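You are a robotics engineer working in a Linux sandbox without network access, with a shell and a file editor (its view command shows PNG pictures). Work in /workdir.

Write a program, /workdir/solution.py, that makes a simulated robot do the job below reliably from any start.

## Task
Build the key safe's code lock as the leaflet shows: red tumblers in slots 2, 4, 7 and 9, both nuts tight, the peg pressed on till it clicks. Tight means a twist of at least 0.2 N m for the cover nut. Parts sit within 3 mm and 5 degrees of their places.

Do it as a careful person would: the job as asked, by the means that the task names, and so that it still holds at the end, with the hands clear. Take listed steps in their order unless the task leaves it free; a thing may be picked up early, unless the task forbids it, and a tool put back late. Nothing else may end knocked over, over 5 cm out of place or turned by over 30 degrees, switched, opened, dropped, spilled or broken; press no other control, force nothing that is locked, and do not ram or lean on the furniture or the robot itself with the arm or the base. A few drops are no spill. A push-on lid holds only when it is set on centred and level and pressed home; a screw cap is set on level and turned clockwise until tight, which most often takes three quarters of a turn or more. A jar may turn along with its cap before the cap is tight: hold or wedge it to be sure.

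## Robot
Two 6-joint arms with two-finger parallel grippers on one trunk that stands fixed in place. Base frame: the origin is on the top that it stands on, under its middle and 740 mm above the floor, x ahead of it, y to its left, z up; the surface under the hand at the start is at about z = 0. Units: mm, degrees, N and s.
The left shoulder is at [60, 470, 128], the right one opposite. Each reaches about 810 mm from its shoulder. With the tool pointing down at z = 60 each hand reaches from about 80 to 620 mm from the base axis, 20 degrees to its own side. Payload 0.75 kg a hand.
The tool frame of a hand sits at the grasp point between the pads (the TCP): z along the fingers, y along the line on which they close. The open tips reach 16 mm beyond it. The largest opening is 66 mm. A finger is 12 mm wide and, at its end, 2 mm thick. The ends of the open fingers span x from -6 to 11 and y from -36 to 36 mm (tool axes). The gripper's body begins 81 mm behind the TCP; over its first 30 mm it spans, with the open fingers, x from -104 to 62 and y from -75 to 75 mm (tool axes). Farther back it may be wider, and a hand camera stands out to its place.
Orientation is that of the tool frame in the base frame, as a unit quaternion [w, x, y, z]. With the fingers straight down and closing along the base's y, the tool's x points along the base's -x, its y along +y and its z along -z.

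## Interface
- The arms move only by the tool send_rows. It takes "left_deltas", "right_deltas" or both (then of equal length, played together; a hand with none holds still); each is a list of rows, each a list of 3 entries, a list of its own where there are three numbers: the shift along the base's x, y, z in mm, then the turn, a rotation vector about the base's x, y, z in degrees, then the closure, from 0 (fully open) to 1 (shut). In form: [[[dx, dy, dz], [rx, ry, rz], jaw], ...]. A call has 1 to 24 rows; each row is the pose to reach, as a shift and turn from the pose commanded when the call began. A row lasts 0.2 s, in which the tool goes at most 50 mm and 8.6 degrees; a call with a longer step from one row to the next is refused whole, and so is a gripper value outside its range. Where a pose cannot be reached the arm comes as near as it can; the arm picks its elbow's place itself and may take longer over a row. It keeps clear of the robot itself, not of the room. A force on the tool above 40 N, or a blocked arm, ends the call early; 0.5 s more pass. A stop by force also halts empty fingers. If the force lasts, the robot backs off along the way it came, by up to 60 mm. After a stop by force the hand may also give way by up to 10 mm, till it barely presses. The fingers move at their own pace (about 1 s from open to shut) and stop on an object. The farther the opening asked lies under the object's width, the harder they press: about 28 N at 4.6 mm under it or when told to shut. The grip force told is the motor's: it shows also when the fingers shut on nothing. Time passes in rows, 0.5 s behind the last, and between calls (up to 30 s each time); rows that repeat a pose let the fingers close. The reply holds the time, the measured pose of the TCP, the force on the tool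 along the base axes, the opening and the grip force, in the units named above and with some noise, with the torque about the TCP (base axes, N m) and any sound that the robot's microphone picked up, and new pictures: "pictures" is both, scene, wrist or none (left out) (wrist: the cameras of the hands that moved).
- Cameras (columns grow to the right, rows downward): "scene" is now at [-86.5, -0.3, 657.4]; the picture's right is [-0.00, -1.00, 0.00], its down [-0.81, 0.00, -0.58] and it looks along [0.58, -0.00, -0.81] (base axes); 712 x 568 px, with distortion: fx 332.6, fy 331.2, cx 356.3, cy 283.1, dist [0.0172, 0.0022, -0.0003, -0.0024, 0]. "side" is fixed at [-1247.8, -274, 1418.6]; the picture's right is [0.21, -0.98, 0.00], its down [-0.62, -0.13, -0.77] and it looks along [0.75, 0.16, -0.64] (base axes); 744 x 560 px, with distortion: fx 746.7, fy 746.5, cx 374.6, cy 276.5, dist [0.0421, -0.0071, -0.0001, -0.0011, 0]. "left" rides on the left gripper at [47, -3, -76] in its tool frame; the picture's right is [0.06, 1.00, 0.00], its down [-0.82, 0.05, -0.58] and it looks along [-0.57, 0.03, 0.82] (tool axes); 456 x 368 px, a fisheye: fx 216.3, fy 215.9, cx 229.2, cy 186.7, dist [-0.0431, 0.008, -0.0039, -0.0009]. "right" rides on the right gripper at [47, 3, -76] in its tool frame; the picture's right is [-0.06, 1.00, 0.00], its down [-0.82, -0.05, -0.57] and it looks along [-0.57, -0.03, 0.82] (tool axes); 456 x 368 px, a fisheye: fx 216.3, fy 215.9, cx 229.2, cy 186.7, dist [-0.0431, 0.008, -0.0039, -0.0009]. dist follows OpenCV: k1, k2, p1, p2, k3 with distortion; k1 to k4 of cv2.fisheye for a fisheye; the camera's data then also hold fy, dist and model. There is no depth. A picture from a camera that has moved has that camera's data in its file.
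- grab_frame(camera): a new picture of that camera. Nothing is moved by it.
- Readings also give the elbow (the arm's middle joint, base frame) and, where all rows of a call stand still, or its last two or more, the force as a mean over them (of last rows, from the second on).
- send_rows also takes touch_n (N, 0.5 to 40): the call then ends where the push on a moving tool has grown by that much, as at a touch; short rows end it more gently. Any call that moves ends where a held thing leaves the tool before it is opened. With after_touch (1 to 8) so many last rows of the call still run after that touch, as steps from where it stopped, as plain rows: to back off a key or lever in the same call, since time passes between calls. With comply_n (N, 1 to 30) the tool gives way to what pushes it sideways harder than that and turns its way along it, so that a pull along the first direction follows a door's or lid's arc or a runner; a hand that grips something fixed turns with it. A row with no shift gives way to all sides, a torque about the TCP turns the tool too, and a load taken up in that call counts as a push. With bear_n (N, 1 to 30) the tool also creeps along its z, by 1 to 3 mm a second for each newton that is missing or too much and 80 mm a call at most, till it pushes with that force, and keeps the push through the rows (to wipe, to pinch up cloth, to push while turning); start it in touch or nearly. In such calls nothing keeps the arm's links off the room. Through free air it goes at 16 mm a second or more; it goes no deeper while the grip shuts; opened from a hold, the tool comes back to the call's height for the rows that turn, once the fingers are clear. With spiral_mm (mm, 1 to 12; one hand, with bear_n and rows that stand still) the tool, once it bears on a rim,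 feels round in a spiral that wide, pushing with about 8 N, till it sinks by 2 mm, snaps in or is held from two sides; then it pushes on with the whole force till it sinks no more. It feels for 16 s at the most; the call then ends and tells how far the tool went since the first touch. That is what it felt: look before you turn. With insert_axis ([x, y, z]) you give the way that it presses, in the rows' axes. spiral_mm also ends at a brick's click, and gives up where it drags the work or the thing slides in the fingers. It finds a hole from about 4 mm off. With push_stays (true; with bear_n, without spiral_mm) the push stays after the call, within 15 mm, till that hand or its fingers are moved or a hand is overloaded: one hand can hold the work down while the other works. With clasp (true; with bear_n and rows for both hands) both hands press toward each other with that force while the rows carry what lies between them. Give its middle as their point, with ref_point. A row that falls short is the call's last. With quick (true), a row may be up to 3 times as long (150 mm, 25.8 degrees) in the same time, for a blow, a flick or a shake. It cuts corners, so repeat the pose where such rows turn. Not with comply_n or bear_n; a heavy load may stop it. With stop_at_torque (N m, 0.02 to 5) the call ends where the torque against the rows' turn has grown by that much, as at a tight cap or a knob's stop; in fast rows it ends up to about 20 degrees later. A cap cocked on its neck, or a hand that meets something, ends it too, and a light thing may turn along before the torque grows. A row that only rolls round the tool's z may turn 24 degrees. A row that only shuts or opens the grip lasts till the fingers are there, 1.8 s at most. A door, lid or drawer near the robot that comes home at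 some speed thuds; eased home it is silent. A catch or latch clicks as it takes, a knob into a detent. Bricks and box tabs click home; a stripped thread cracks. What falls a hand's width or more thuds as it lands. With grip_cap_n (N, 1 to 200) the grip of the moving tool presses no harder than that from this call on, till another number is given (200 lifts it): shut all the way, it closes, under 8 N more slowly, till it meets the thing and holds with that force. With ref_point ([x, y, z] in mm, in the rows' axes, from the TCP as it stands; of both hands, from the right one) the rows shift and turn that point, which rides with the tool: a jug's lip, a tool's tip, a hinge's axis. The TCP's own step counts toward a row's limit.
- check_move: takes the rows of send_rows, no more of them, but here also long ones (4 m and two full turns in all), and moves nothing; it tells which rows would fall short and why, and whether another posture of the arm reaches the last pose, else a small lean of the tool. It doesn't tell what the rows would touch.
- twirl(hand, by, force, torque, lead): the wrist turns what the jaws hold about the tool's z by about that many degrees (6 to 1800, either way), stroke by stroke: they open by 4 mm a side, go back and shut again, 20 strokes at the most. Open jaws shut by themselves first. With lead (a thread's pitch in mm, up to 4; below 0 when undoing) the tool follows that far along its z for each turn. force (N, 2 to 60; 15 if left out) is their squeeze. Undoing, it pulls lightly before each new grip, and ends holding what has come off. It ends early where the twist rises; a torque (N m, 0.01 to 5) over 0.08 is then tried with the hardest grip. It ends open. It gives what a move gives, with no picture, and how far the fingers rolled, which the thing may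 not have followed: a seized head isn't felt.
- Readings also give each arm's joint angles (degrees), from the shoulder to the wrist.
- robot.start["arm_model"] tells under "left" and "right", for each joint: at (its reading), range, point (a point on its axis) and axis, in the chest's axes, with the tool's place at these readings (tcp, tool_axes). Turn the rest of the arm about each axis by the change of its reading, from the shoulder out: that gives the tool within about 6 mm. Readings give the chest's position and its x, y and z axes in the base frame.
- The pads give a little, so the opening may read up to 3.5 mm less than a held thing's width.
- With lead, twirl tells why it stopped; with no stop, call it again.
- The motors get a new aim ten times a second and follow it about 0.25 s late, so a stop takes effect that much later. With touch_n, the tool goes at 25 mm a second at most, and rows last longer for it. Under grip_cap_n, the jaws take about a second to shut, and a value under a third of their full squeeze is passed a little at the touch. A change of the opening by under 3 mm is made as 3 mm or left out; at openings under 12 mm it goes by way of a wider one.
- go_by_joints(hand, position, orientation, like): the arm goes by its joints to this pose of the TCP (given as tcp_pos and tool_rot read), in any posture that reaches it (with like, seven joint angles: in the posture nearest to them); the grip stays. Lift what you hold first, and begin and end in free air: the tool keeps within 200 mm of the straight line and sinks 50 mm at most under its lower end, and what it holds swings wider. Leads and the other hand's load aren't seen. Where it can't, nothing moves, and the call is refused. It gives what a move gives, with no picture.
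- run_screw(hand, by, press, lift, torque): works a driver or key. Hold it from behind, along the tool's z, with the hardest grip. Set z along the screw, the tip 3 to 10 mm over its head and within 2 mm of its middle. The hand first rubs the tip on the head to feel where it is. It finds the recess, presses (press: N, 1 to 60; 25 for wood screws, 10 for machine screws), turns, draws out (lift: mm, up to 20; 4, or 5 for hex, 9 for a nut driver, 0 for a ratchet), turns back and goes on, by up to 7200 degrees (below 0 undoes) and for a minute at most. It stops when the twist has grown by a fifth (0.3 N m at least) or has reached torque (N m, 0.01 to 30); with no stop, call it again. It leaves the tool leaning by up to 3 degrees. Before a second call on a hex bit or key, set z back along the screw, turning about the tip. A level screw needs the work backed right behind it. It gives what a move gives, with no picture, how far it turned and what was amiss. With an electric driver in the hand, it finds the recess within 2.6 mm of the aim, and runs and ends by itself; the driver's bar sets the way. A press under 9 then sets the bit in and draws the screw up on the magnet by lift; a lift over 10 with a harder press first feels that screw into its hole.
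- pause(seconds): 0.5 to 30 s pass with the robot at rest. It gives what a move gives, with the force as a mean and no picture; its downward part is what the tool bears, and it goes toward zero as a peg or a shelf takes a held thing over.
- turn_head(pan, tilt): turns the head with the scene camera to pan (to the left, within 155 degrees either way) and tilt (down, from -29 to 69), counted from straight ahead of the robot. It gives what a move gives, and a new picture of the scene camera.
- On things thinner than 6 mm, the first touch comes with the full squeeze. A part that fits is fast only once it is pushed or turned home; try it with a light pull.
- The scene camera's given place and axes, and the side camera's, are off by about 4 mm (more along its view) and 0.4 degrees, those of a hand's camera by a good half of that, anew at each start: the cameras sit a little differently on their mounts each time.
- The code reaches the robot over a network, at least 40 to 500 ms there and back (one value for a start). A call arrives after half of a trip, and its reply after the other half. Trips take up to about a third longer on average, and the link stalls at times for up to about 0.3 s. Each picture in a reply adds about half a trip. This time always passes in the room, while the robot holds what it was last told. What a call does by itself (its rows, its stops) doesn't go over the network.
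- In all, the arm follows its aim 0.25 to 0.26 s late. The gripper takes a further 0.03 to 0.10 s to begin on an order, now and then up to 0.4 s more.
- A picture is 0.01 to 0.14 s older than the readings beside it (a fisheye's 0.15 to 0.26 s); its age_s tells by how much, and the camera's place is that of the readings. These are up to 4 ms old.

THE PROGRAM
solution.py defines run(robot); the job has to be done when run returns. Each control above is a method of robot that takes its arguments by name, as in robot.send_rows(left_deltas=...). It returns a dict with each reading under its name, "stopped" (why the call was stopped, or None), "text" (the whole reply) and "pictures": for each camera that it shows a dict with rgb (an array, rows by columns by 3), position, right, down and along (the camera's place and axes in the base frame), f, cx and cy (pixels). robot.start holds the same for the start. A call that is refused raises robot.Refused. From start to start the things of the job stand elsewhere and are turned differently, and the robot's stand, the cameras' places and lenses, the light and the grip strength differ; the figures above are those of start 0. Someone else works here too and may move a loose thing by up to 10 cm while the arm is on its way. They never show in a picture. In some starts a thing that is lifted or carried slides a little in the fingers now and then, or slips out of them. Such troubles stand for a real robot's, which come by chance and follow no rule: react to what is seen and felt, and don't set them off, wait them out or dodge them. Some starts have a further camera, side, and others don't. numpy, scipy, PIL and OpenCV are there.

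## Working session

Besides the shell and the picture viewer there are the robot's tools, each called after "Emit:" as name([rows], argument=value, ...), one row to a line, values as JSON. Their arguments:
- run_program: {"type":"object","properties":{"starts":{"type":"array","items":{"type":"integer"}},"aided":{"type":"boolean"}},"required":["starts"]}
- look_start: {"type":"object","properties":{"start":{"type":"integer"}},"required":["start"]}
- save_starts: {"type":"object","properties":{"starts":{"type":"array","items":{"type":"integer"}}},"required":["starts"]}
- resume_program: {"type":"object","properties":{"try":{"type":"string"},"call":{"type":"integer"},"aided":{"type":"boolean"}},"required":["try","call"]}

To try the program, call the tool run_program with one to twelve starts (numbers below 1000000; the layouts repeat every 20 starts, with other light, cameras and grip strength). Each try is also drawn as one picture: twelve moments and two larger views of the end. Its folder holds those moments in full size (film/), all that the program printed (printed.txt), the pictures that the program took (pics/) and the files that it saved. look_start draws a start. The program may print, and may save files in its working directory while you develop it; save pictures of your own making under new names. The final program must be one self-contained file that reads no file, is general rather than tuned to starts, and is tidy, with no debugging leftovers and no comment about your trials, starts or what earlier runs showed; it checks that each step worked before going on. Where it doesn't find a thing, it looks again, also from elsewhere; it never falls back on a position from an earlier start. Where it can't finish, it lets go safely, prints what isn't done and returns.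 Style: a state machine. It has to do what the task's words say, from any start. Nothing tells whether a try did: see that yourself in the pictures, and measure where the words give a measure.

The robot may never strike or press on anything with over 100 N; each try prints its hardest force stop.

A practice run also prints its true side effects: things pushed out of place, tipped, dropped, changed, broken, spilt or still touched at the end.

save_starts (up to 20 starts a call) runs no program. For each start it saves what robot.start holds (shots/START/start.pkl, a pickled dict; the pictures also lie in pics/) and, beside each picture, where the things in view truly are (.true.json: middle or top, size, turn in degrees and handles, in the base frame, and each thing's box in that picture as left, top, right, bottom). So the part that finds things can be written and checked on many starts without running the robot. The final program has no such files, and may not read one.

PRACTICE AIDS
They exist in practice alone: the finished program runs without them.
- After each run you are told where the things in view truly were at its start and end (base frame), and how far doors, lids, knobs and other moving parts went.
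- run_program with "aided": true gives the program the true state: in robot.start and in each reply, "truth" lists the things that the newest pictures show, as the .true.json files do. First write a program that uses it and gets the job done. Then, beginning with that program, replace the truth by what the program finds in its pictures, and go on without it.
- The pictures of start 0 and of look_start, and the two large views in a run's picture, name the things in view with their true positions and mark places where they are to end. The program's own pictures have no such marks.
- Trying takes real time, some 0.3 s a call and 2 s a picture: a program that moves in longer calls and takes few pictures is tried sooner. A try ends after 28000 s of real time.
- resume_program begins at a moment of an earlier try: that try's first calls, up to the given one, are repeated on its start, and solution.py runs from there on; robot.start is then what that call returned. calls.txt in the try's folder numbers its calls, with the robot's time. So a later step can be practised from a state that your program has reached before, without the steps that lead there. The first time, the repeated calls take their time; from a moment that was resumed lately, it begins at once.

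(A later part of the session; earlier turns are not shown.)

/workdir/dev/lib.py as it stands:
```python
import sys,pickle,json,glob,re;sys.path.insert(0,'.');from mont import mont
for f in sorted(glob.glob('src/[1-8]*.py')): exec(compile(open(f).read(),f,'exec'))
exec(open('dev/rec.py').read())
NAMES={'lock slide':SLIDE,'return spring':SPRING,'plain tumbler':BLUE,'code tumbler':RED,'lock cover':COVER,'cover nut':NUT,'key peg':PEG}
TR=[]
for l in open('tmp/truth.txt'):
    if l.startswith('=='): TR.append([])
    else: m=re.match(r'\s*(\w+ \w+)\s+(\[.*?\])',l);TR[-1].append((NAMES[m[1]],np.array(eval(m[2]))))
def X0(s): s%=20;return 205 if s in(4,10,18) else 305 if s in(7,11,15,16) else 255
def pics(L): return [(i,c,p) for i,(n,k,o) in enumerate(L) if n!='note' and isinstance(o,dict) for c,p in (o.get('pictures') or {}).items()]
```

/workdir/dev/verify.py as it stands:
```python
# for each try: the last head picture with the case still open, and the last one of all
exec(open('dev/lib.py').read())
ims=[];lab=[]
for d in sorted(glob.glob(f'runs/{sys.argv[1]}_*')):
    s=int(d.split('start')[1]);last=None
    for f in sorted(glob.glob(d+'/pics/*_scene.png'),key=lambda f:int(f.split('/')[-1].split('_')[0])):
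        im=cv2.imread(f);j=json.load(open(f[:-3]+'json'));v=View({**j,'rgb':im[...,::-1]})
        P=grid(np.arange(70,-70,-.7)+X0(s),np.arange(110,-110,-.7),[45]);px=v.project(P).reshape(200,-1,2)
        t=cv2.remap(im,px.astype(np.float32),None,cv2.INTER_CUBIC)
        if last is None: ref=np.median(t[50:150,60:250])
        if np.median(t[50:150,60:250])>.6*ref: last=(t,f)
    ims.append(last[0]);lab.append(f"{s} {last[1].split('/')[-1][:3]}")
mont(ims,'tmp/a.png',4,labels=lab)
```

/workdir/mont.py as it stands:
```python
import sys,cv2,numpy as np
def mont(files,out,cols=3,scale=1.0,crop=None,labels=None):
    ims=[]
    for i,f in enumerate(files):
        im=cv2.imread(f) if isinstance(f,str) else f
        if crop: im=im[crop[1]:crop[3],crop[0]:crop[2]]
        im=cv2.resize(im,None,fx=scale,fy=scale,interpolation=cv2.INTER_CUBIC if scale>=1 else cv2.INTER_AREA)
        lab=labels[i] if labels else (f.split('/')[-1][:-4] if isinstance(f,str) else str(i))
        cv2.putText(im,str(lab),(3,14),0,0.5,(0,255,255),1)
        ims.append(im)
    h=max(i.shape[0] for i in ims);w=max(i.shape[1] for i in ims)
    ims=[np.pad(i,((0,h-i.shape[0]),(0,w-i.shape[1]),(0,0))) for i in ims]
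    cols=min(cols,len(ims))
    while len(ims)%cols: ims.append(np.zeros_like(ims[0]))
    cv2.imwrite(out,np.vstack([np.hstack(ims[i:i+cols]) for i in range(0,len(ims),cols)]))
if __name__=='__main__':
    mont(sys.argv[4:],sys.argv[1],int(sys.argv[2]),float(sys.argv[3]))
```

View /workdir/tmp/a.png

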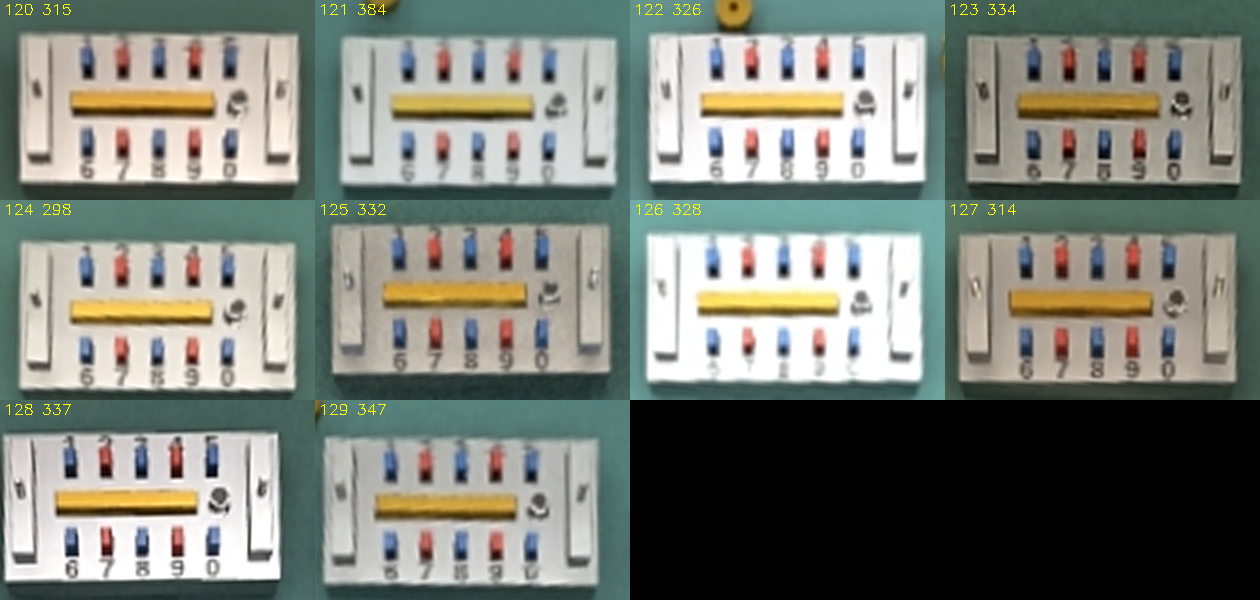

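Emit:
run_program(starts=[130,131,132,133,134,135,136,137,138,139], aided=false)

```text
start 130: the program ran to its end; ended at 1229 s after 620 calls; force stops 0; side effects: none; picture: runs/058_start130/film.png
truly, at the start (base frame, mm): lock slide middle [320.0, 157.0, 24.0], turned 24.0 degrees; return spring middle [283.0, 14.0, 25.0], turned 174.0 degrees; plain tumbler middle [303.0, 230.0, 26.0], turned 50.0 degrees; code tumbler middle [223.0, 192.0, 26.0], turned -103.0 degrees; plain tumbler middle [129.0, 239.0, 26.0], turned -148.0 degrees; code tumbler middle [134.0, 155.0, 26.0], turned 72.0 degrees; plain tumbler middle [242.0, 335.0, 26.0], turned -79.0 degrees; plain tumbler middle [194.0, 182.0, 26.0], turned -124.0 degrees; code tumbler middle [355.0, 300.0, 26.0], turned 90.0 degrees; plain tumbler middle [99.0, 84.0, 26.0], turned -46.0 degrees; code tumbler middle [69.0, 168.0, 4.0], turned -106.0 degrees; plain tumbler middle [204.0, 134.0, 26.0], turned 33.0 degrees; lock cover middle [175.0, -235.0, 33.0], turned -90.0 degrees; cover nut middle [368.0, -170.0, 19.0], turned 26.0 degrees; cover nut middle [260.0, -171.0, 19.0], turned -71.0 degrees; key peg middle [295.0, -339.0, 21.0], turned 67.0 degrees
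truly, at the end (base frame, mm): lock cover middle [205.0, -1.0, 66.0], turned -90.0 degrees; cover nut middle [204.0, -84.0, 64.0], turned 35.0 degrees; cover nut middle [205.0, 82.0, 64.0], turned -71.0 degrees; key peg middle [205.0, -1.0, 85.0], turned 137.0 degrees; letter box door of flat 7 middle [162.0, -596.0, 267.0], turned to 0.0 degrees (shut 0.0, open 88.0); letter flap of flat 7 middle [162.0, -596.0, 300.0], turned to -0.0 degrees (shut 0.0, open 80.0); letter box door of flat 5 middle [162.0, -596.0, 392.0], turned to 0.0 degrees (shut 0.0, open 88.0); letter flap of flat 5 middle [162.0, -596.0, 425.0], turned to -0.0 degrees (shut 0.0, open 80.0); letter box lock of flat 7 middle [62.0, -610.0, 250.0], turned to 0.0 degrees (shut 0.0, open 90.0); letter box lock of flat 5 middle [62.0, -610.0, 375.0], turned to 0.0 degrees (shut 0.0, open 90.0); key safe lock leaflet middle [528.0, -62.0, 133.0], turned -91.0 degrees
truly, parts that move: letter box door of flat 7 turns from 0 (shut) to 88 (open) degrees: 0 at the start, 0 to 0 on the way, 0 at the end; letter flap of flat 7 turns from 0 (shut) to 80 (open) degrees: -0 at the start, -0 to -0 on the way, -0 at the end; letter box door of flat 5 turns from 0 (shut) to 88 (open) degrees: 0 at the start, 0 to 0 on the way, 0 at the end; letter flap of flat 5 turns from 0 (shut) to 80 (open) degrees: -0 at the start, -0 to -0 on the way, -0 at the end; letter box lock of flat 7 turns from 0 (shut) to 90 (open) degrees: 0 at the start, 0 to 0 on the way, 0 at the end; letter box lock of flat 5 turns from 0 (shut) to 90 (open) degrees: 0 at the start, 0 to 0 on the way, 0 at the end
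the lock is built

start 131: the program ran to its end; ended at 1094 s after 624 calls; force stops 0; side effects: none; picture: runs/058_start131/film.png
truly, at the start (base frame, mm): lock slide middle [436.0, 79.0, 24.0], turned 21.0 degrees; return spring middle [477.0, 140.0, 25.0], turned 0.0 degrees; plain tumbler middle [449.0, 259.0, 26.0], turned 179.0 degrees; code tumbler middle [308.0, 248.0, 26.0], turned 131.0 degrees; plain tumbler middle [179.0, 68.0, 14.0], turned 151.0 degrees; code tumbler middle [178.0, -7.0, 14.0], turned -132.0 degrees; plain tumbler middle [371.0, 348.0, 26.0], turned -157.0 degrees; plain tumbler middle [183.0, -150.0, 14.0], turned 177.0 degrees; code tumbler middle [389.0, 280.0, 26.0], turned -92.0 degrees; plain tumbler middle [217.0, 313.0, 26.0], turned -170.0 degrees; code tumbler middle [294.0, 336.0, 26.0], turned -73.0 degrees; plain tumbler middle [378.0, 223.0, 26.0], turned 135.0 degrees; lock cover middle [275.0, -235.0, 33.0], turned -90.0 degrees; cover nut middle [465.0, -185.0, 19.0], turned -157.0 degrees; cover nut middle [444.0, -345.0, 19.0], turned -164.0 degrees; key peg middle [372.0, -222.0, 21.0], turned 179.0 degrees
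truly, at the end (base frame, mm): lock cover middle [305.0, 0.0, 66.0], turned -90.0 degrees; cover nut middle [305.0, 83.0, 64.0], turned -142.0 degrees; cover nut middle [305.0, -83.0, 64.0], turned -135.0 degrees; key peg middle [304.0, 0.0, 85.0], turned 163.0 degrees; letter box door of flat 7 middle [262.0, -596.0, 267.0], turned to 0.0 degrees (shut 0.0, open 88.0); letter flap of flat 7 middle [262.0, -596.0, 300.0], turned to -0.0 degrees (shut 0.0, open 80.0); letter box door of flat 5 middle [262.0, -596.0, 392.0], turned to 0.0 degrees (shut 0.0, open 88.0); letter box lock of flat 7 middle [162.0, -610.0, 250.0], turned to 0.0 degrees (shut 0.0, open 90.0); letter flap of flat 5 middle [262.0, -596.0, 425.0], turned to -0.0 degrees (shut 0.0, open 80.0); letter box lock of flat 5 middle [162.0, -610.0, 375.0], turned to 0.0 degrees (shut 0.0, open 90.0); letter box door of flat 8 middle [-8.0, -596.0, 267.0], turned to 0.0 degrees (shut 0.0, open 88.0); letter flap of flat 8 middle [-8.0, -596.0, 300.0], turned to -0.0 degrees (shut 0.0, open 80.0)
truly, parts that move: letter box door of flat 7 turns from 0 (shut) to 88 (open) degrees: 0 at the start, 0 to 0 on the way, 0 at the end; letter flap of flat 7 turns from 0 (shut) to 80 (open) degrees: -0 at the start, -0 to -0 on the way, -0 at the end; letter box door of flat 5 turns from 0 (shut) to 88 (open) degrees: 0 at the start, 0 to 0 on the way, 0 at the end; letter box lock of flat 7 turns from 0 (shut) to 90 (open) degrees: 0 at the start, 0 to 0 on the way, 0 at the end; letter flap of flat 5 turns from 0 (shut) to 80 (open) degrees: -0 at the start, -0 to -0 on the way, -0 at the end; letter box door of flat 8 turns from 0 (shut) to 88 (open) degrees: 0 at the start, 0 to 0 on the way, 0 at the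 end; letter box door of flat 6 turns from 0 (shut) to 88 (open) degrees: 0 at the start, 0 to 0 on the way, 0 at the end; letter box lock of flat 5 turns from 0 (shut) to 90 (open) degrees: 0 at the start, 0 to 0 on the way, 0 at the end
the slide does not sit right
the slide does not sit right
seat: the slide has turned in the fingers
seat: the spring does not go in
the lock is built

start 132: the program ran to its end; ended at 1166 s after 544 calls; force stops 0; side effects: none; picture: runs/058_start132/film.png
truly, at the start (base frame, mm): lock slide middle [400.0, -44.0, 24.0], turned 53.0 degrees; return spring middle [396.0, 100.0, 25.0], turned 144.0 degrees; plain tumbler middle [388.0, 318.0, 26.0], turned 4.0 degrees; code tumbler middle [338.0, 282.0, 26.0], turned -19.0 degrees; plain tumbler middle [166.0, 56.0, 26.0], turned -27.0 degrees; code tumbler middle [165.0, 122.0, 26.0], turned 28.0 degrees; plain tumbler middle [250.0, 156.0, 26.0], turned 162.0 degrees; plain tumbler middle [120.0, 66.0, 14.0], turned 27.0 degrees; code tumbler middle [377.0, 236.0, 26.0], turned -51.0 degrees; plain tumbler middle [232.0, 383.0, 4.0], turned 12.0 degrees; code tumbler middle [174.0, -4.0, 26.0], turned 134.0 degrees; plain tumbler middle [251.0, 347.0, 26.0], turned -179.0 degrees; lock cover middle [225.0, -235.0, 33.0], turned -90.0 degrees; cover nut middle [432.0, -182.0, 19.0], turned 117.0 degrees; cover nut middle [307.0, -136.0, 19.0], turned -67.0 degrees; key peg middle [401.0, -276.0, 21.0], turned -12.0 degrees
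truly, at the end (base frame, mm): lock slide middle [255.0, 11.0, 36.0], turned 90.0 degrees; plain tumbler middle [227.0, 0.0, 38.0], turned 90.0 degrees; code tumbler middle [283.0, -26.0, 38.0], turned 90.0 degrees; code tumbler middle [283.0, 24.0, 38.0], turned 90.0 degrees; plain tumbler middle [283.0, 50.0, 38.0], turned -90.0 degrees; plain tumbler middle [283.0, -51.0, 38.0], turned -90.0 degrees; code tumbler middle [227.0, 25.0, 38.0], turned -90.0 degrees; plain tumbler middle [227.0, -50.0, 38.0], turned -90.0 degrees; code tumbler middle [227.0, -25.0, 38.0], turned 90.0 degrees; plain tumbler middle [227.0, 50.0, 38.0], turned -90.0 degrees; lock cover middle [256.0, 0.0, 66.0], turned -90.0 degrees; cover nut middle [255.0, -83.0, 64.0], turned 120.0 degrees; cover nut middle [255.0, 83.0, 64.0], turned -57.0 degrees; key peg middle [256.0, 0.0, 84.0], turned 139.0 degrees; letter box door of flat 7 middle [212.0, -596.0, 267.0], turned to 0.0 degrees (shut 0.0, open 88.0); letter flap of flat 7 middle [212.0, -596.0, 300.0], turned to -0.0 degrees (shut 0.0, open 80.0)
truly, parts that move: letter box door of flat 7 turns from 0 (shut) to 88 (open) degrees: 0 at the start, 0 to 0 on the way, 0 at the end; letter flap of flat 7 turns from 0 (shut) to 80 (open) degrees: -0 at the start, -0 to -0 on the way, -0 at the end
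the lock is built

start 133: the program ran to its end; ended at 1026 s after 583 calls; force stops 0; side effects: none; picture: runs/058_start133/film.png
truly, at the start (base frame, mm): lock slide middle [401.0, -184.0, 24.0], turned -123.0 degrees; return spring middle [429.0, -2.0, 25.0], turned -89.0 degrees; plain tumbler middle [329.0, -17.0, 26.0], turned -178.0 degrees; code tumbler middle [325.0, 190.0, 26.0], turned 131.0 degrees; plain tumbler middle [111.0, 345.0, 7.0], turned 75.0 degrees; code tumbler middle [122.0, 252.0, 7.0], turned 90.0 degrees; plain tumbler middle [325.0, 279.0, 26.0], turned 83.0 degrees; plain tumbler middle [228.0, 122.0, 26.0], turned -70.0 degrees; code tumbler middle [379.0, 241.0, 26.0], turned 88.0 degrees; plain tumbler middle [176.0, 341.0, 26.0], turned 169.0 degrees; code tumbler middle [145.0, 180.0, 26.0], turned -21.0 degrees; plain tumbler middle [384.0, 332.0, 26.0], turned -91.0 degrees; lock cover middle [225.0, -235.0, 33.0], turned -90.0 degrees; cover nut middle [395.0, -71.0, 19.0], turned 64.0 degrees; cover nut middle [358.0, -321.0, 19.0], turned -145.0 degrees; key peg middle [369.0, -275.0, 21.0], turned -149.0 degrees
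truly, at the end (base frame, mm): lock slide middle [255.0, 10.0, 36.0], turned -90.0 degrees; return spring middle [254.0, -55.0, 37.0], turned -85.0 degrees; plain tumbler middle [283.0, 50.0, 38.0], turned -90.0 degrees; code tumbler middle [283.0, 24.0, 38.0], turned 90.0 degrees; plain tumbler middle [227.0, -50.0, 38.0], turned 90.0 degrees; code tumbler middle [227.0, -25.0, 38.0], turned -90.0 degrees; plain tumbler middle [282.0, -50.0, 38.0], turned 90.0 degrees; plain tumbler middle [283.0, 0.0, 38.0], turned -90.0 degrees; code tumbler middle [227.0, 24.0, 38.0], turned 90.0 degrees; plain tumbler middle [227.0, 50.0, 38.0], turned -90.0 degrees; code tumbler middle [283.0, -26.0, 38.0], turned 90.0 degrees; plain tumbler middle [226.0, 0.0, 38.0], turned -90.0 degrees; lock cover middle [255.0, 0.0, 66.0], turned -90.0 degrees; cover nut middle [255.0, 82.0, 64.0], turned 80.0 degrees; cover nut middle [254.0, -84.0, 64.0], turned -117.0 degrees; key peg middle [255.0, 0.0, 85.0], turned 22.0 degrees
seat: no room for the hand
the lock is built

start 134: the program ran to its end; ended at 1095 s after 548 calls; force stops 0; side effects: none; picture: runs/058_start134/film.png
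truly, at the start (base frame, mm): lock slide middle [434.0, -48.0, 24.0], turned -121.0 degrees; return spring middle [379.0, 98.0, 25.0], turned 5.0 degrees; plain tumbler middle [354.0, 320.0, 26.0], turned -153.0 degrees; code tumbler middle [429.0, 244.0, 26.0], turned 12.0 degrees; plain tumbler middle [122.0, 254.0, 4.0], turned -178.0 degrees; code tumbler middle [155.0, 79.0, 26.0], turned 31.0 degrees; plain tumbler middle [387.0, 242.0, 26.0], turned 122.0 degrees; plain tumbler middle [237.0, 272.0, 26.0], turned -129.0 degrees; code tumbler middle [258.0, 312.0, 26.0], turned 17.0 degrees; plain tumbler middle [155.0, 146.0, 26.0], turned 136.0 degrees; code tumbler middle [119.0, 188.0, 4.0], turned 74.0 degrees; plain tumbler middle [407.0, 283.0, 26.0], turned -50.0 degrees; lock cover middle [225.0, -235.0, 33.0], turned -90.0 degrees; cover nut middle [380.0, -166.0, 19.0], turned 40.0 degrees; cover nut middle [337.0, -360.0, 9.0], turned -132.0 degrees; key peg middle [304.0, -195.0, 21.0], turned -168.0 degrees
truly, at the end (base frame, mm): lock slide middle [255.0, 11.0, 36.0], turned -90.0 degrees; return spring middle [255.0, -55.0, 37.0], turned -24.0 degrees; plain tumbler middle [227.0, 0.0, 38.0], turned -91.0 degrees; code tumbler middle [283.0, -25.0, 38.0], turned 90.0 degrees; plain tumbler middle [227.0, -50.0, 38.0], turned 89.0 degrees; code tumbler middle [283.0, 25.0, 38.0], turned 90.0 degrees; plain tumbler middle [283.0, 0.0, 38.0], turned 90.0 degrees; code tumbler middle [227.0, -25.0, 38.0], turned -90.0 degrees; plain tumbler middle [227.0, 50.0, 38.0], turned -91.0 degrees; lock cover middle [255.0, 0.0, 66.0], turned -90.0 degrees; cover nut middle [255.0, 83.0, 64.0], turned 62.0 degrees; cover nut middle [255.0, -83.0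, 64.0], turned 7.0 degrees; key peg middle [255.0, -1.0, 85.0], turned 135.0 degrees; letter box door of flat 7 middle [212.0, -596.0, 267.0], turned to 0.0 degrees (shut 0.0, open 88.0); letter flap of flat 7 middle [212.0, -596.0, 300.0], turned to -0.0 degrees (shut 0.0, open 80.0); letter box door of flat 5 middle [212.0, -596.0, 392.0], turned to 0.0 degrees (shut 0.0, open 88.0)
truly, parts that move: letter box door of flat 7 turns from 0 (shut) to 88 (open) degrees: 0 at the start, 0 to 0 on the way, 0 at the end; letter flap of flat 7 turns from 0 (shut) to 80 (open) degrees: -0 at the start, -0 to -0 on the way, -0 at the end; letter box door of flat 5 turns from 0 (shut) to 88 (open) degrees: 0 at the start, 0 to 0 on the way, 0 at the end; letter box lock of flat 7 turns from 0 (shut) to 90 (open) degrees: 0 at the start, 0 to 0 on the way, 0 at the end
the lock is built

start 135: the program ran to its end; ended at 1135 s after 587 calls; force stops 0; side effects: none; picture: runs/058_start135/film.png
truly, at the start (base frame, mm): lock slide middle [430.0, 50.0, 24.0], turned 149.0 degrees; return spring middle [481.0, 115.0, 25.0], turned -63.0 degrees; plain tumbler middle [396.0, 334.0, 26.0], turned -23.0 degrees; code tumbler middle [390.0, 303.0, 16.0], turned -177.0 degrees; plain tumbler middle [208.0, -40.0, 26.0], turned -29.0 degrees; code tumbler middle [234.0, 317.0, 26.0], turned 41.0 degrees; plain tumbler middle [375.0, 161.0, 26.0], turned -94.0 degrees; plain tumbler middle [222.0, 217.0, 26.0], turned 165.0 degrees; code tumbler middle [393.0, 244.0, 26.0], turned -141.0 degrees; plain tumbler middle [291.0, 167.0, 26.0], turned -121.0 degrees; code tumbler middle [214.0, 65.0, 26.0], turned -106.0 degrees; plain tumbler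 middle [304.0, 289.0, 26.0], turned -29.0 degrees; lock cover middle [275.0, -235.0, 33.0], turned -90.0 degrees; cover nut middle [423.0, -152.0, 19.0], turned -147.0 degrees; cover nut middle [482.0, -299.0, 19.0], turned -76.0 degrees; key peg middle [418.0, -378.0, 9.0], turned 140.0 degrees
truly, at the end (base frame, mm): lock cover middle [305.0, 0.0, 66.0], turned -90.0 degrees; cover nut middle [305.0, 83.0, 64.0], turned -144.0 degrees; cover nut middle [305.0, -83.0, 64.0], turned -58.0 degrees; key peg middle [305.0, 0.0, 84.0], turned 50.0 degrees; letter box door of flat 7 middle [262.0, -596.0, 267.0], turned to 0.0 degrees (shut 0.0, open 88.0); letter flap of flat 7 middle [262.0, -596.0, 300.0], turned to -0.0 degrees (shut 0.0, open 80.0); letter box door of flat 5 middle [262.0, -596.0, 392.0], turned to 0.0 degrees (shut 0.0, open 88.0)
truly, parts that move: letter box door of flat 7 turns from 0 (shut) to 88 (open) degrees: 0 at the start, 0 to 0 on the way, 0 at the end; letter flap of flat 7 turns from 0 (shut) to 80 (open) degrees: -0 at the start, -0 to -0 on the way, -0 at the end; letter box door of flat 5 turns from 0 (shut) to 88 (open) degrees: 0 at the start, 0 to 0 on the way, 0 at the end; letter box lock of flat 7 turns from 0 (shut) to 90 (open) degrees: 0 at the start, 0 to 0 on the way, 0 at the end; letter box lock of flat 5 turns from 0 (shut) to 90 (open) degrees: 0 at the start, 0 to 0 on the way, 0 at the end; letter box door of flat 8 turns from 0 (shut) to 88 (open) degrees: 0 at the start, 0 to 0 on the way, 0 at the end; letter flap of flat 8 turns from 0 (shut) to 80 (open) degrees: -0 at the start, -0 to -0 on the way, -0 at the end; letter flap of flat 5 turns from 0 (shut) to 80 (open) degrees: -0 at the start, -0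 to -0 on the way, -0 at the end
the lock is built

start 136: the program ran to its end; ended at 1087 s after 586 calls; force stops 0; side effects: none; picture: runs/058_start136/film.png
truly, at the start (base frame, mm): lock slide middle [474.0, -32.0, 24.0], turned 171.0 degrees; return spring middle [489.0, 203.0, 25.0], turned 67.0 degrees; plain tumbler middle [312.0, 182.0, 26.0], turned 39.0 degrees; code tumbler middle [388.0, 266.0, 26.0], turned 162.0 degrees; plain tumbler middle [174.0, 307.0, 14.0], turned -77.0 degrees; code tumbler middle [171.0, 123.0, 14.0], turned 124.0 degrees; plain tumbler middle [321.0, 263.0, 26.0], turned 101.0 degrees; plain tumbler middle [176.0, 348.0, 14.0], turned -10.0 degrees; code tumbler middle [438.0, 267.0, 26.0], turned 13.0 degrees; plain tumbler middle [164.0, 41.0, 4.0], turned 169.0 degrees; code tumbler middle [285.0, 261.0, 26.0], turned 2.0 degrees; plain tumbler middle [466.0, 255.0, 26.0], turned 1.0 degrees; lock cover middle [275.0, -235.0, 33.0], turned -90.0 degrees; cover nut middle [428.0, -136.0, 19.0], turned -84.0 degrees; cover nut middle [476.0, -227.0, 19.0], turned -19.0 degrees; key peg middle [418.0, -267.0, 21.0], turned 90.0 degrees
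truly, at the end (base frame, mm): lock slide middle [305.0, 12.0, 36.0], turned -90.0 degrees; return spring middle [305.0, -55.0, 37.0], turned 25.0 degrees; plain tumbler middle [333.0, 50.0, 38.0], turned 92.0 degrees; code tumbler middle [277.0, 25.0, 38.0], turned -90.0 degrees; plain tumbler middle [277.0, 50.0, 38.0], turned -90.0 degrees; code tumbler middle [333.0, 25.0, 38.0], turned -90.0 degrees; plain tumbler middle [333.0, 0.0, 38.0], turned 90.0 degrees; plain tumbler middle [277.0, -49.0, 38.0], turned -90.0 degrees; plain tumbler middle [277.0, 0.0, 38.0], turned 90.0 degrees; code tumbler middle [333.0, -25.0, 38.0], turned 90.0 degrees; lock cover middle [306.0, 0.0, 66.0], turned -90.0 degrees; cover nut middle [305.0, 83.0, 64.0], turned -66.0 degrees; cover nut middle [305.0, -83.0, 64.0], turned -2.0 degrees; key peg middle [306.0, 0.0, 85.0], turned -45.0 degrees; letter box door of flat 7 middle [262.0, -596.0, 267.0], turned to 0.0 degrees (shut 0.0, open 88.0)
truly, parts that move: letter box door of flat 7 turns from 0 (shut) to 88 (open) degrees: 0 at the start, 0 to 0 on the way, 0 at the end
seat: the blue tumbler has turned in the fingers
the lock is built

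start 137: the program ran to its end; ended at 1346 s after 623 calls; force stops 0; side effects: none; picture: runs/058_start137/film.png
truly, at the start (base frame, mm): lock slide middle [377.0, 159.0, 24.0], turned 142.0 degrees; return spring middle [473.0, 10.0, 7.0], turned -90.0 degrees; plain tumbler middle [328.0, 27.0, 26.0], turned 49.0 degrees; code tumbler middle [380.0, 371.0, 4.0], turned -98.0 degrees; plain tumbler middle [116.0, 59.0, 14.0], turned -46.0 degrees; code tumbler middle [132.0, 140.0, 14.0], turned -104.0 degrees; plain tumbler middle [268.0, 348.0, 26.0], turned 23.0 degrees; plain tumbler middle [117.0, -40.0, 4.0], turned -171.0 degrees; code tumbler middle [290.0, 371.0, 4.0], turned 168.0 degrees; plain tumbler middle [112.0, 166.0, 14.0], turned -63.0 degrees; code tumbler middle [111.0, 211.0, 4.0], turned -160.0 degrees; plain tumbler middle [402.0, 271.0, 26.0], turned 124.0 degrees; lock cover middle [225.0, -235.0, 33.0], turned -90.0 degrees; cover nut middle [370.0, -151.0, 19.0], turned -100.0 degrees; cover nut middle [434.0, -318.0, 19.0], turned -91.0 degrees; key peg middle [404.0, -233.0, 21.0], turned 58.0 degrees
truly, at the end (base frame, mm): lock slide middle [255.0, 11.0, 36.0], turned 90.0 degrees; return spring middle [254.0, -55.0, 37.0], turned -19.0 degrees; plain tumbler middle [283.0, 50.0, 38.0], turned 90.0 degrees; code tumbler middle [227.0, 25.0, 38.0], turned 90.0 degrees; plain tumbler middle [283.0, -50.0, 38.0], turned -90.0 degrees; code tumbler middle [283.0, 25.0, 38.0], turned -90.0 degrees; plain tumbler middle [283.0, 0.0, 38.0], turned 92.0 degrees; plain tumbler middle [227.0, -1.0, 38.0], turned -90.0 degrees; code tumbler middle [227.0, -25.0, 38.0], turned 90.0 degrees; plain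 tumbler middle [227.0, 49.0, 38.0], turned 90.0 degrees; code tumbler middle [283.0, -25.0, 38.0], turned -91.0 degrees; plain tumbler middle [227.0, -50.0, 38.0], turned 90.0 degrees; lock cover middle [255.0, -1.0, 66.0], turned -90.0 degrees; cover nut middle [255.0, 83.0, 64.0], turned -89.0 degrees; cover nut middle [255.0, -83.0, 64.0], turned -71.0 degrees; key peg middle [256.0, -1.0, 85.0], turned -25.0 degrees
the lock is built

start 138: the program ran to its end; ended at 1464 s after 663 calls; force stops 0; side effects: none; picture: runs/058_start138/film.png
truly, at the start (base frame, mm): lock slide middle [353.0, 184.0, 24.0], turned -43.0 degrees; return spring middle [424.0, 59.0, 7.0], turned 88.0 degrees; plain tumbler middle [202.0, 287.0, 26.0], turned 156.0 degrees; code tumbler middle [361.0, 260.0, 26.0], turned 178.0 degrees; plain tumbler middle [70.0, -24.0, 14.0], turned 148.0 degrees; code tumbler middle [198.0, 215.0, 16.0], turned -5.0 degrees; plain tumbler middle [290.0, 259.0, 26.0], turned 51.0 degrees; plain tumbler middle [93.0, 164.0, 26.0], turned -75.0 degrees; code tumbler middle [335.0, 320.0, 26.0], turned 160.0 degrees; plain tumbler middle [120.0, 247.0, 26.0], turned 79.0 degrees; code tumbler middle [177.0, 349.0, 26.0], turned -157.0 degrees; plain tumbler middle [226.0, 146.0, 26.0], turned -49.0 degrees; lock cover middle [175.0, -235.0, 33.0], turned -90.0 degrees; cover nut middle [432.0, -51.0, 14.0], turned -100.0 degrees; cover nut middle [382.0, -294.0, 19.0], turned -122.0 degrees; key peg middle [374.0, -253.0, 21.0], turned -141.0 degrees
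truly, at the end (base frame, mm): lock slide middle [204.0, 11.0, 36.0], turned -90.0 degrees; plain tumbler middle [177.0, -50.0, 38.0], turned -90.0 degrees; code tumbler middle [233.0, 24.0, 38.0], turned -90.0 degrees; plain tumbler middle [233.0, 0.0, 38.0], turned -90.0 degrees; code tumbler middle [176.0, -25.0, 38.0], turned -90.0 degrees; plain tumbler middle [176.0, 0.0, 38.0], turned 90.0 degrees; plain tumbler middle [233.0, -50.0, 38.0], turned 90.0 degrees; code tumbler middle [233.0, -25.0, 38.0], turned -90.0 degrees; plain tumbler middle [177.0, 50.0, 38.0], turned 90.0 degrees; code tumbler middle [177.0, 24.0, 38.0], turned -90.0 degrees; plain tumbler middle [233.0, 50.0, 38.0], turned 90.0 degrees; lock cover middle [205.0, -1.0, 66.0], turned -90.0 degrees; cover nut middle [205.0, -83.0, 64.0], turned 103.0 degrees; cover nut middle [205.0, 83.0, 64.0], turned -160.0 degrees; key peg middle [205.0, -1.0, 85.0], turned 11.0 degrees; letter box door of flat 7 middle [162.0, -596.0, 267.0], turned to 0.0 degrees (shut 0.0, open 88.0)
truly, parts that move: letter box door of flat 7 turns from 0 (shut) to 88 (open) degrees: 0 at the start, 0 to 0 on the way, 0 at the end; letter flap of flat 7 turns from 0 (shut) to 80 (open) degrees: -0 at the start, -0 to -0 on the way, -0 at the end
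screw: stopped in row 10 (left hand): the held thing left the tool; the commanded pose is now the measured one
set_down: stopped in row 4 (left hand): the held thing left the tool; the commanded pose is now the measured one
the lock is built

start 139: the program ran to its end; ended at 1250 s after 549 calls; force stops 0; side effects: none; picture: runs/058_start139/film.png
truly, at the start (base frame, mm): lock slide middle [373.0, 84.0, 24.0], turned -109.0 degrees; return spring middle [437.0, -93.0, 25.0], turned 47.0 degrees; plain tumbler middle [314.0, 340.0, 26.0], turned 154.0 degrees; code tumbler middle [252.0, 142.0, 26.0], turned -99.0 degrees; plain tumbler middle [243.0, 307.0, 26.0], turned 155.0 degrees; code tumbler middle [121.0, 281.0, 14.0], turned 92.0 degrees; plain tumbler middle [354.0, 290.0, 26.0], turned -126.0 degrees; plain tumbler middle [172.0, -28.0, 26.0], turned 27.0 degrees; code tumbler middle [258.0, 219.0, 26.0], turned 102.0 degrees; plain tumbler middle [111.0, 73.0, 7.0], turned 89.0 degrees; code tumbler middle [243.0, 335.0, 26.0], turned 4.0 degrees; plain tumbler middle [255.0, 261.0, 26.0], turned -68.0 degrees; lock cover middle [225.0, -235.0, 33.0], turned -90.0 degrees; cover nut middle [404.0, -142.0, 19.0], turned -61.0 degrees; cover nut middle [326.0, -344.0, 19.0], turned 63.0 degrees; key peg middle [392.0, -227.0, 21.0], turned -133.0 degrees
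truly, at the end (base frame, mm): lock slide middle [255.0, 11.0, 36.0], turned -90.0 degrees; plain tumbler middle [227.0, -50.0, 38.0], turned -90.0 degrees; code tumbler middle [283.0, 25.0, 38.0], turned -90.0 degrees; plain tumbler middle [227.0, 50.0, 38.0], turned -90.0 degrees; code tumbler middle [227.0, 26.0, 38.0], turned 90.0 degrees; plain tumbler middle [283.0, -49.0, 38.0], turned -90.0 degrees; plain tumbler middle [283.0, 50.0, 38.0], turned 89.0 degrees; code tumbler middle [283.0, -24.0, 38.0], turned 89.0 degrees; plain tumbler middle [227.0, 0.0, 38.0], turned -90.0 degrees; code tumbler middle [227.0, -24.0, 38.0], turned 90.0 degrees; plain tumbler middle [283.0, 0.0, 38.0], turned -90.0 degrees; lock cover middle [255.0, 0.0, 66.0], turned -90.0 degrees; cover nut middle [255.0, 83.0, 64.0], turned -31.0 degrees; cover nut middle [255.0, -83.0, 64.0], turned 83.0 degrees; key peg middle [255.0, 0.0, 84.0], turned 163.0 degrees; letter box door of flat 7 middle [212.0, -596.0, 267.0], turned to 0.0 degrees (shut 0.0, open 88.0)
truly, parts that move: letter box door of flat 7 turns from 0 (shut) to 88 (open) degrees: 0 at the start, 0 to 0 on the way, 0 at the end
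the lock is built
```

```bash
cd /workdir && python dev/verify.py 058 && cp tmp/a.png tmp/b.png; ls runs/058_start131/pics/*.png | sed 's/.*\///; s/.png//' | head -60 | tr '\n' ' '; grep -n grab_frame runs/058_start131/calls.txt | head -5
```

```text
000_left 000_right 000_scene 005_left 006_left 009_right 011_right 014_scene 015_left 016_left 018_left 019_left 022_left 023_left 025_left 026_left 029_left 033_left 036_left 042_left 045_left 047_left 048_left 049_left 051_left 053_left 057_right 059_right 061_right 062_right 064_right 065_right 068_right 072_right 077_right 082_left 084_left 085_left 087_left 089_left 090_left 094_left 095_left 101_right 102_right 104_right 105_right 107_right 109_right 110_right 111_right 115_right 120_left 121_left 124_scene 125_left 126_left 127_left 129_left 131_left 10:10 22.7 s grab_frame
33:33 56.2 s grab_frame
61:61 113.1 s grab_frame
92:92 173.4 s grab_frame
99:99 189.2 s grab_frame
```

View /workdir/tmp/b.png

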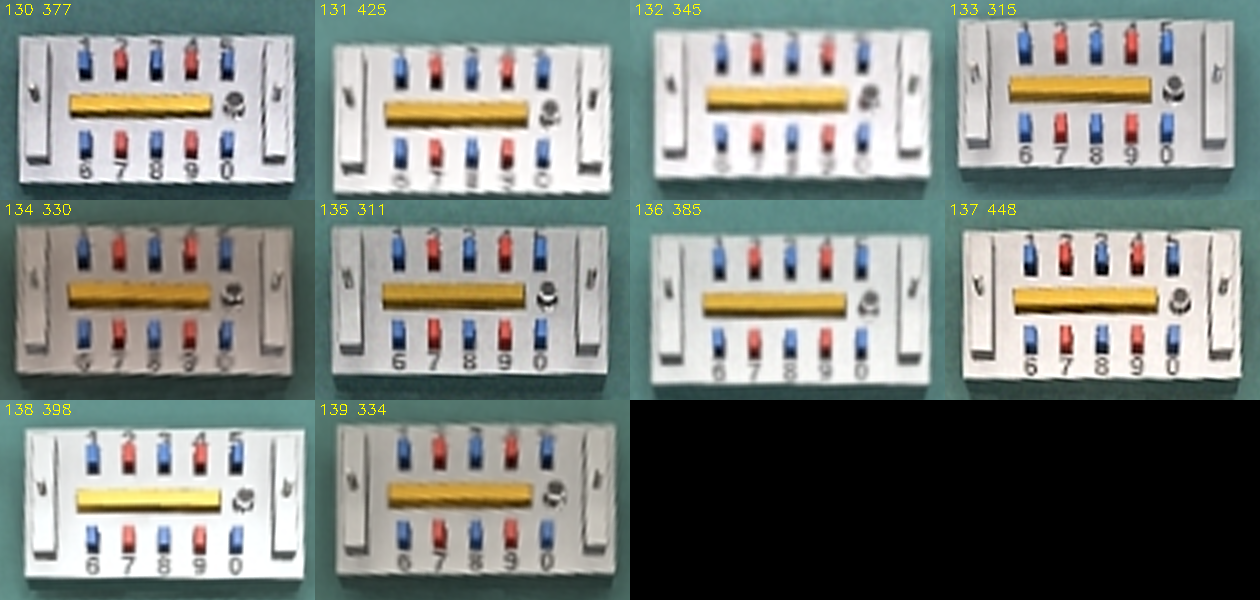

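```bash
cd /workdir && P=runs/058_start131/pics; python mont.py tmp/a.png 3 1 $P/029_left.png $P/033_left.png $P/036_left.png $P/042_left.png $P/045_left.png $P/047_left.png $P/048_left.png $P/082_left.png $P/084_left.png
```

```text
(no output)
```

View /workdir/tmp/a.png

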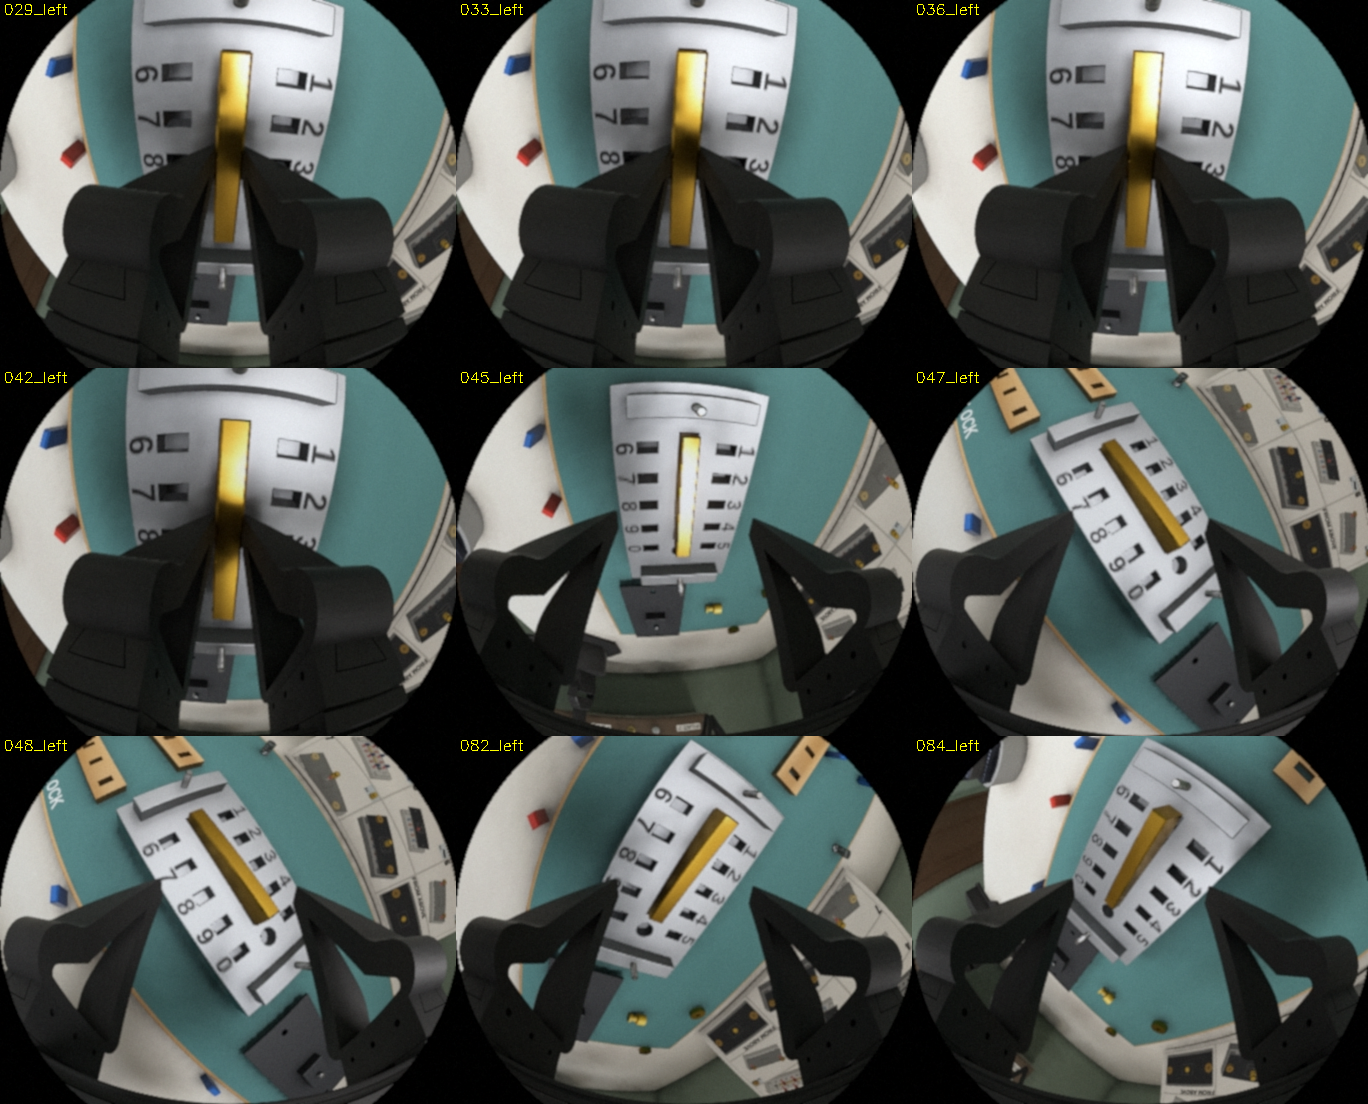

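```bash
cd /workdir && ls runs/058_start138/pics/*.png | sed 's/.*\///; s/.png//' | awk -F_ '$1>420' | tr '\n' ' '
```

```text
422_scene 423_right 424_right 425_right 426_right 428_right 429_right 430_right 431_right 434_right 438_left 439_left 440_left 441_left 448_left 454_left 460_left 467_left 473_left 480_left 488_left 496_scene 497_left 498_left 499_left 500_left 507_left 508_left 522_left 523_left 525_left 539_scene 540_right 541_right 543_right 544_right 546_right 547_right 548_right 552_right 553_right 555_left 556_left 558_left 560_left 566_scene 567_right 568_right 570_scene 571_right 572_right 573_right 574_right 576_right 578_right 580_right 581_right 582_right 586_right 587_right 588_right 589_right 591_right 593_right 594_right 595_right 596_right 600_right 603_right 604_right 606_right 607_right 613_right 619_right 625_right 631_right 638_right 644_right 651_right 658_right 659_right 661_right 675_right 677_right 679_right 690_scene 691_right 692_right 693_right 694_right 696_right 698_right 700_right 701_right 702_right 706_right 709_right 710_right 711_right 712_right 
```

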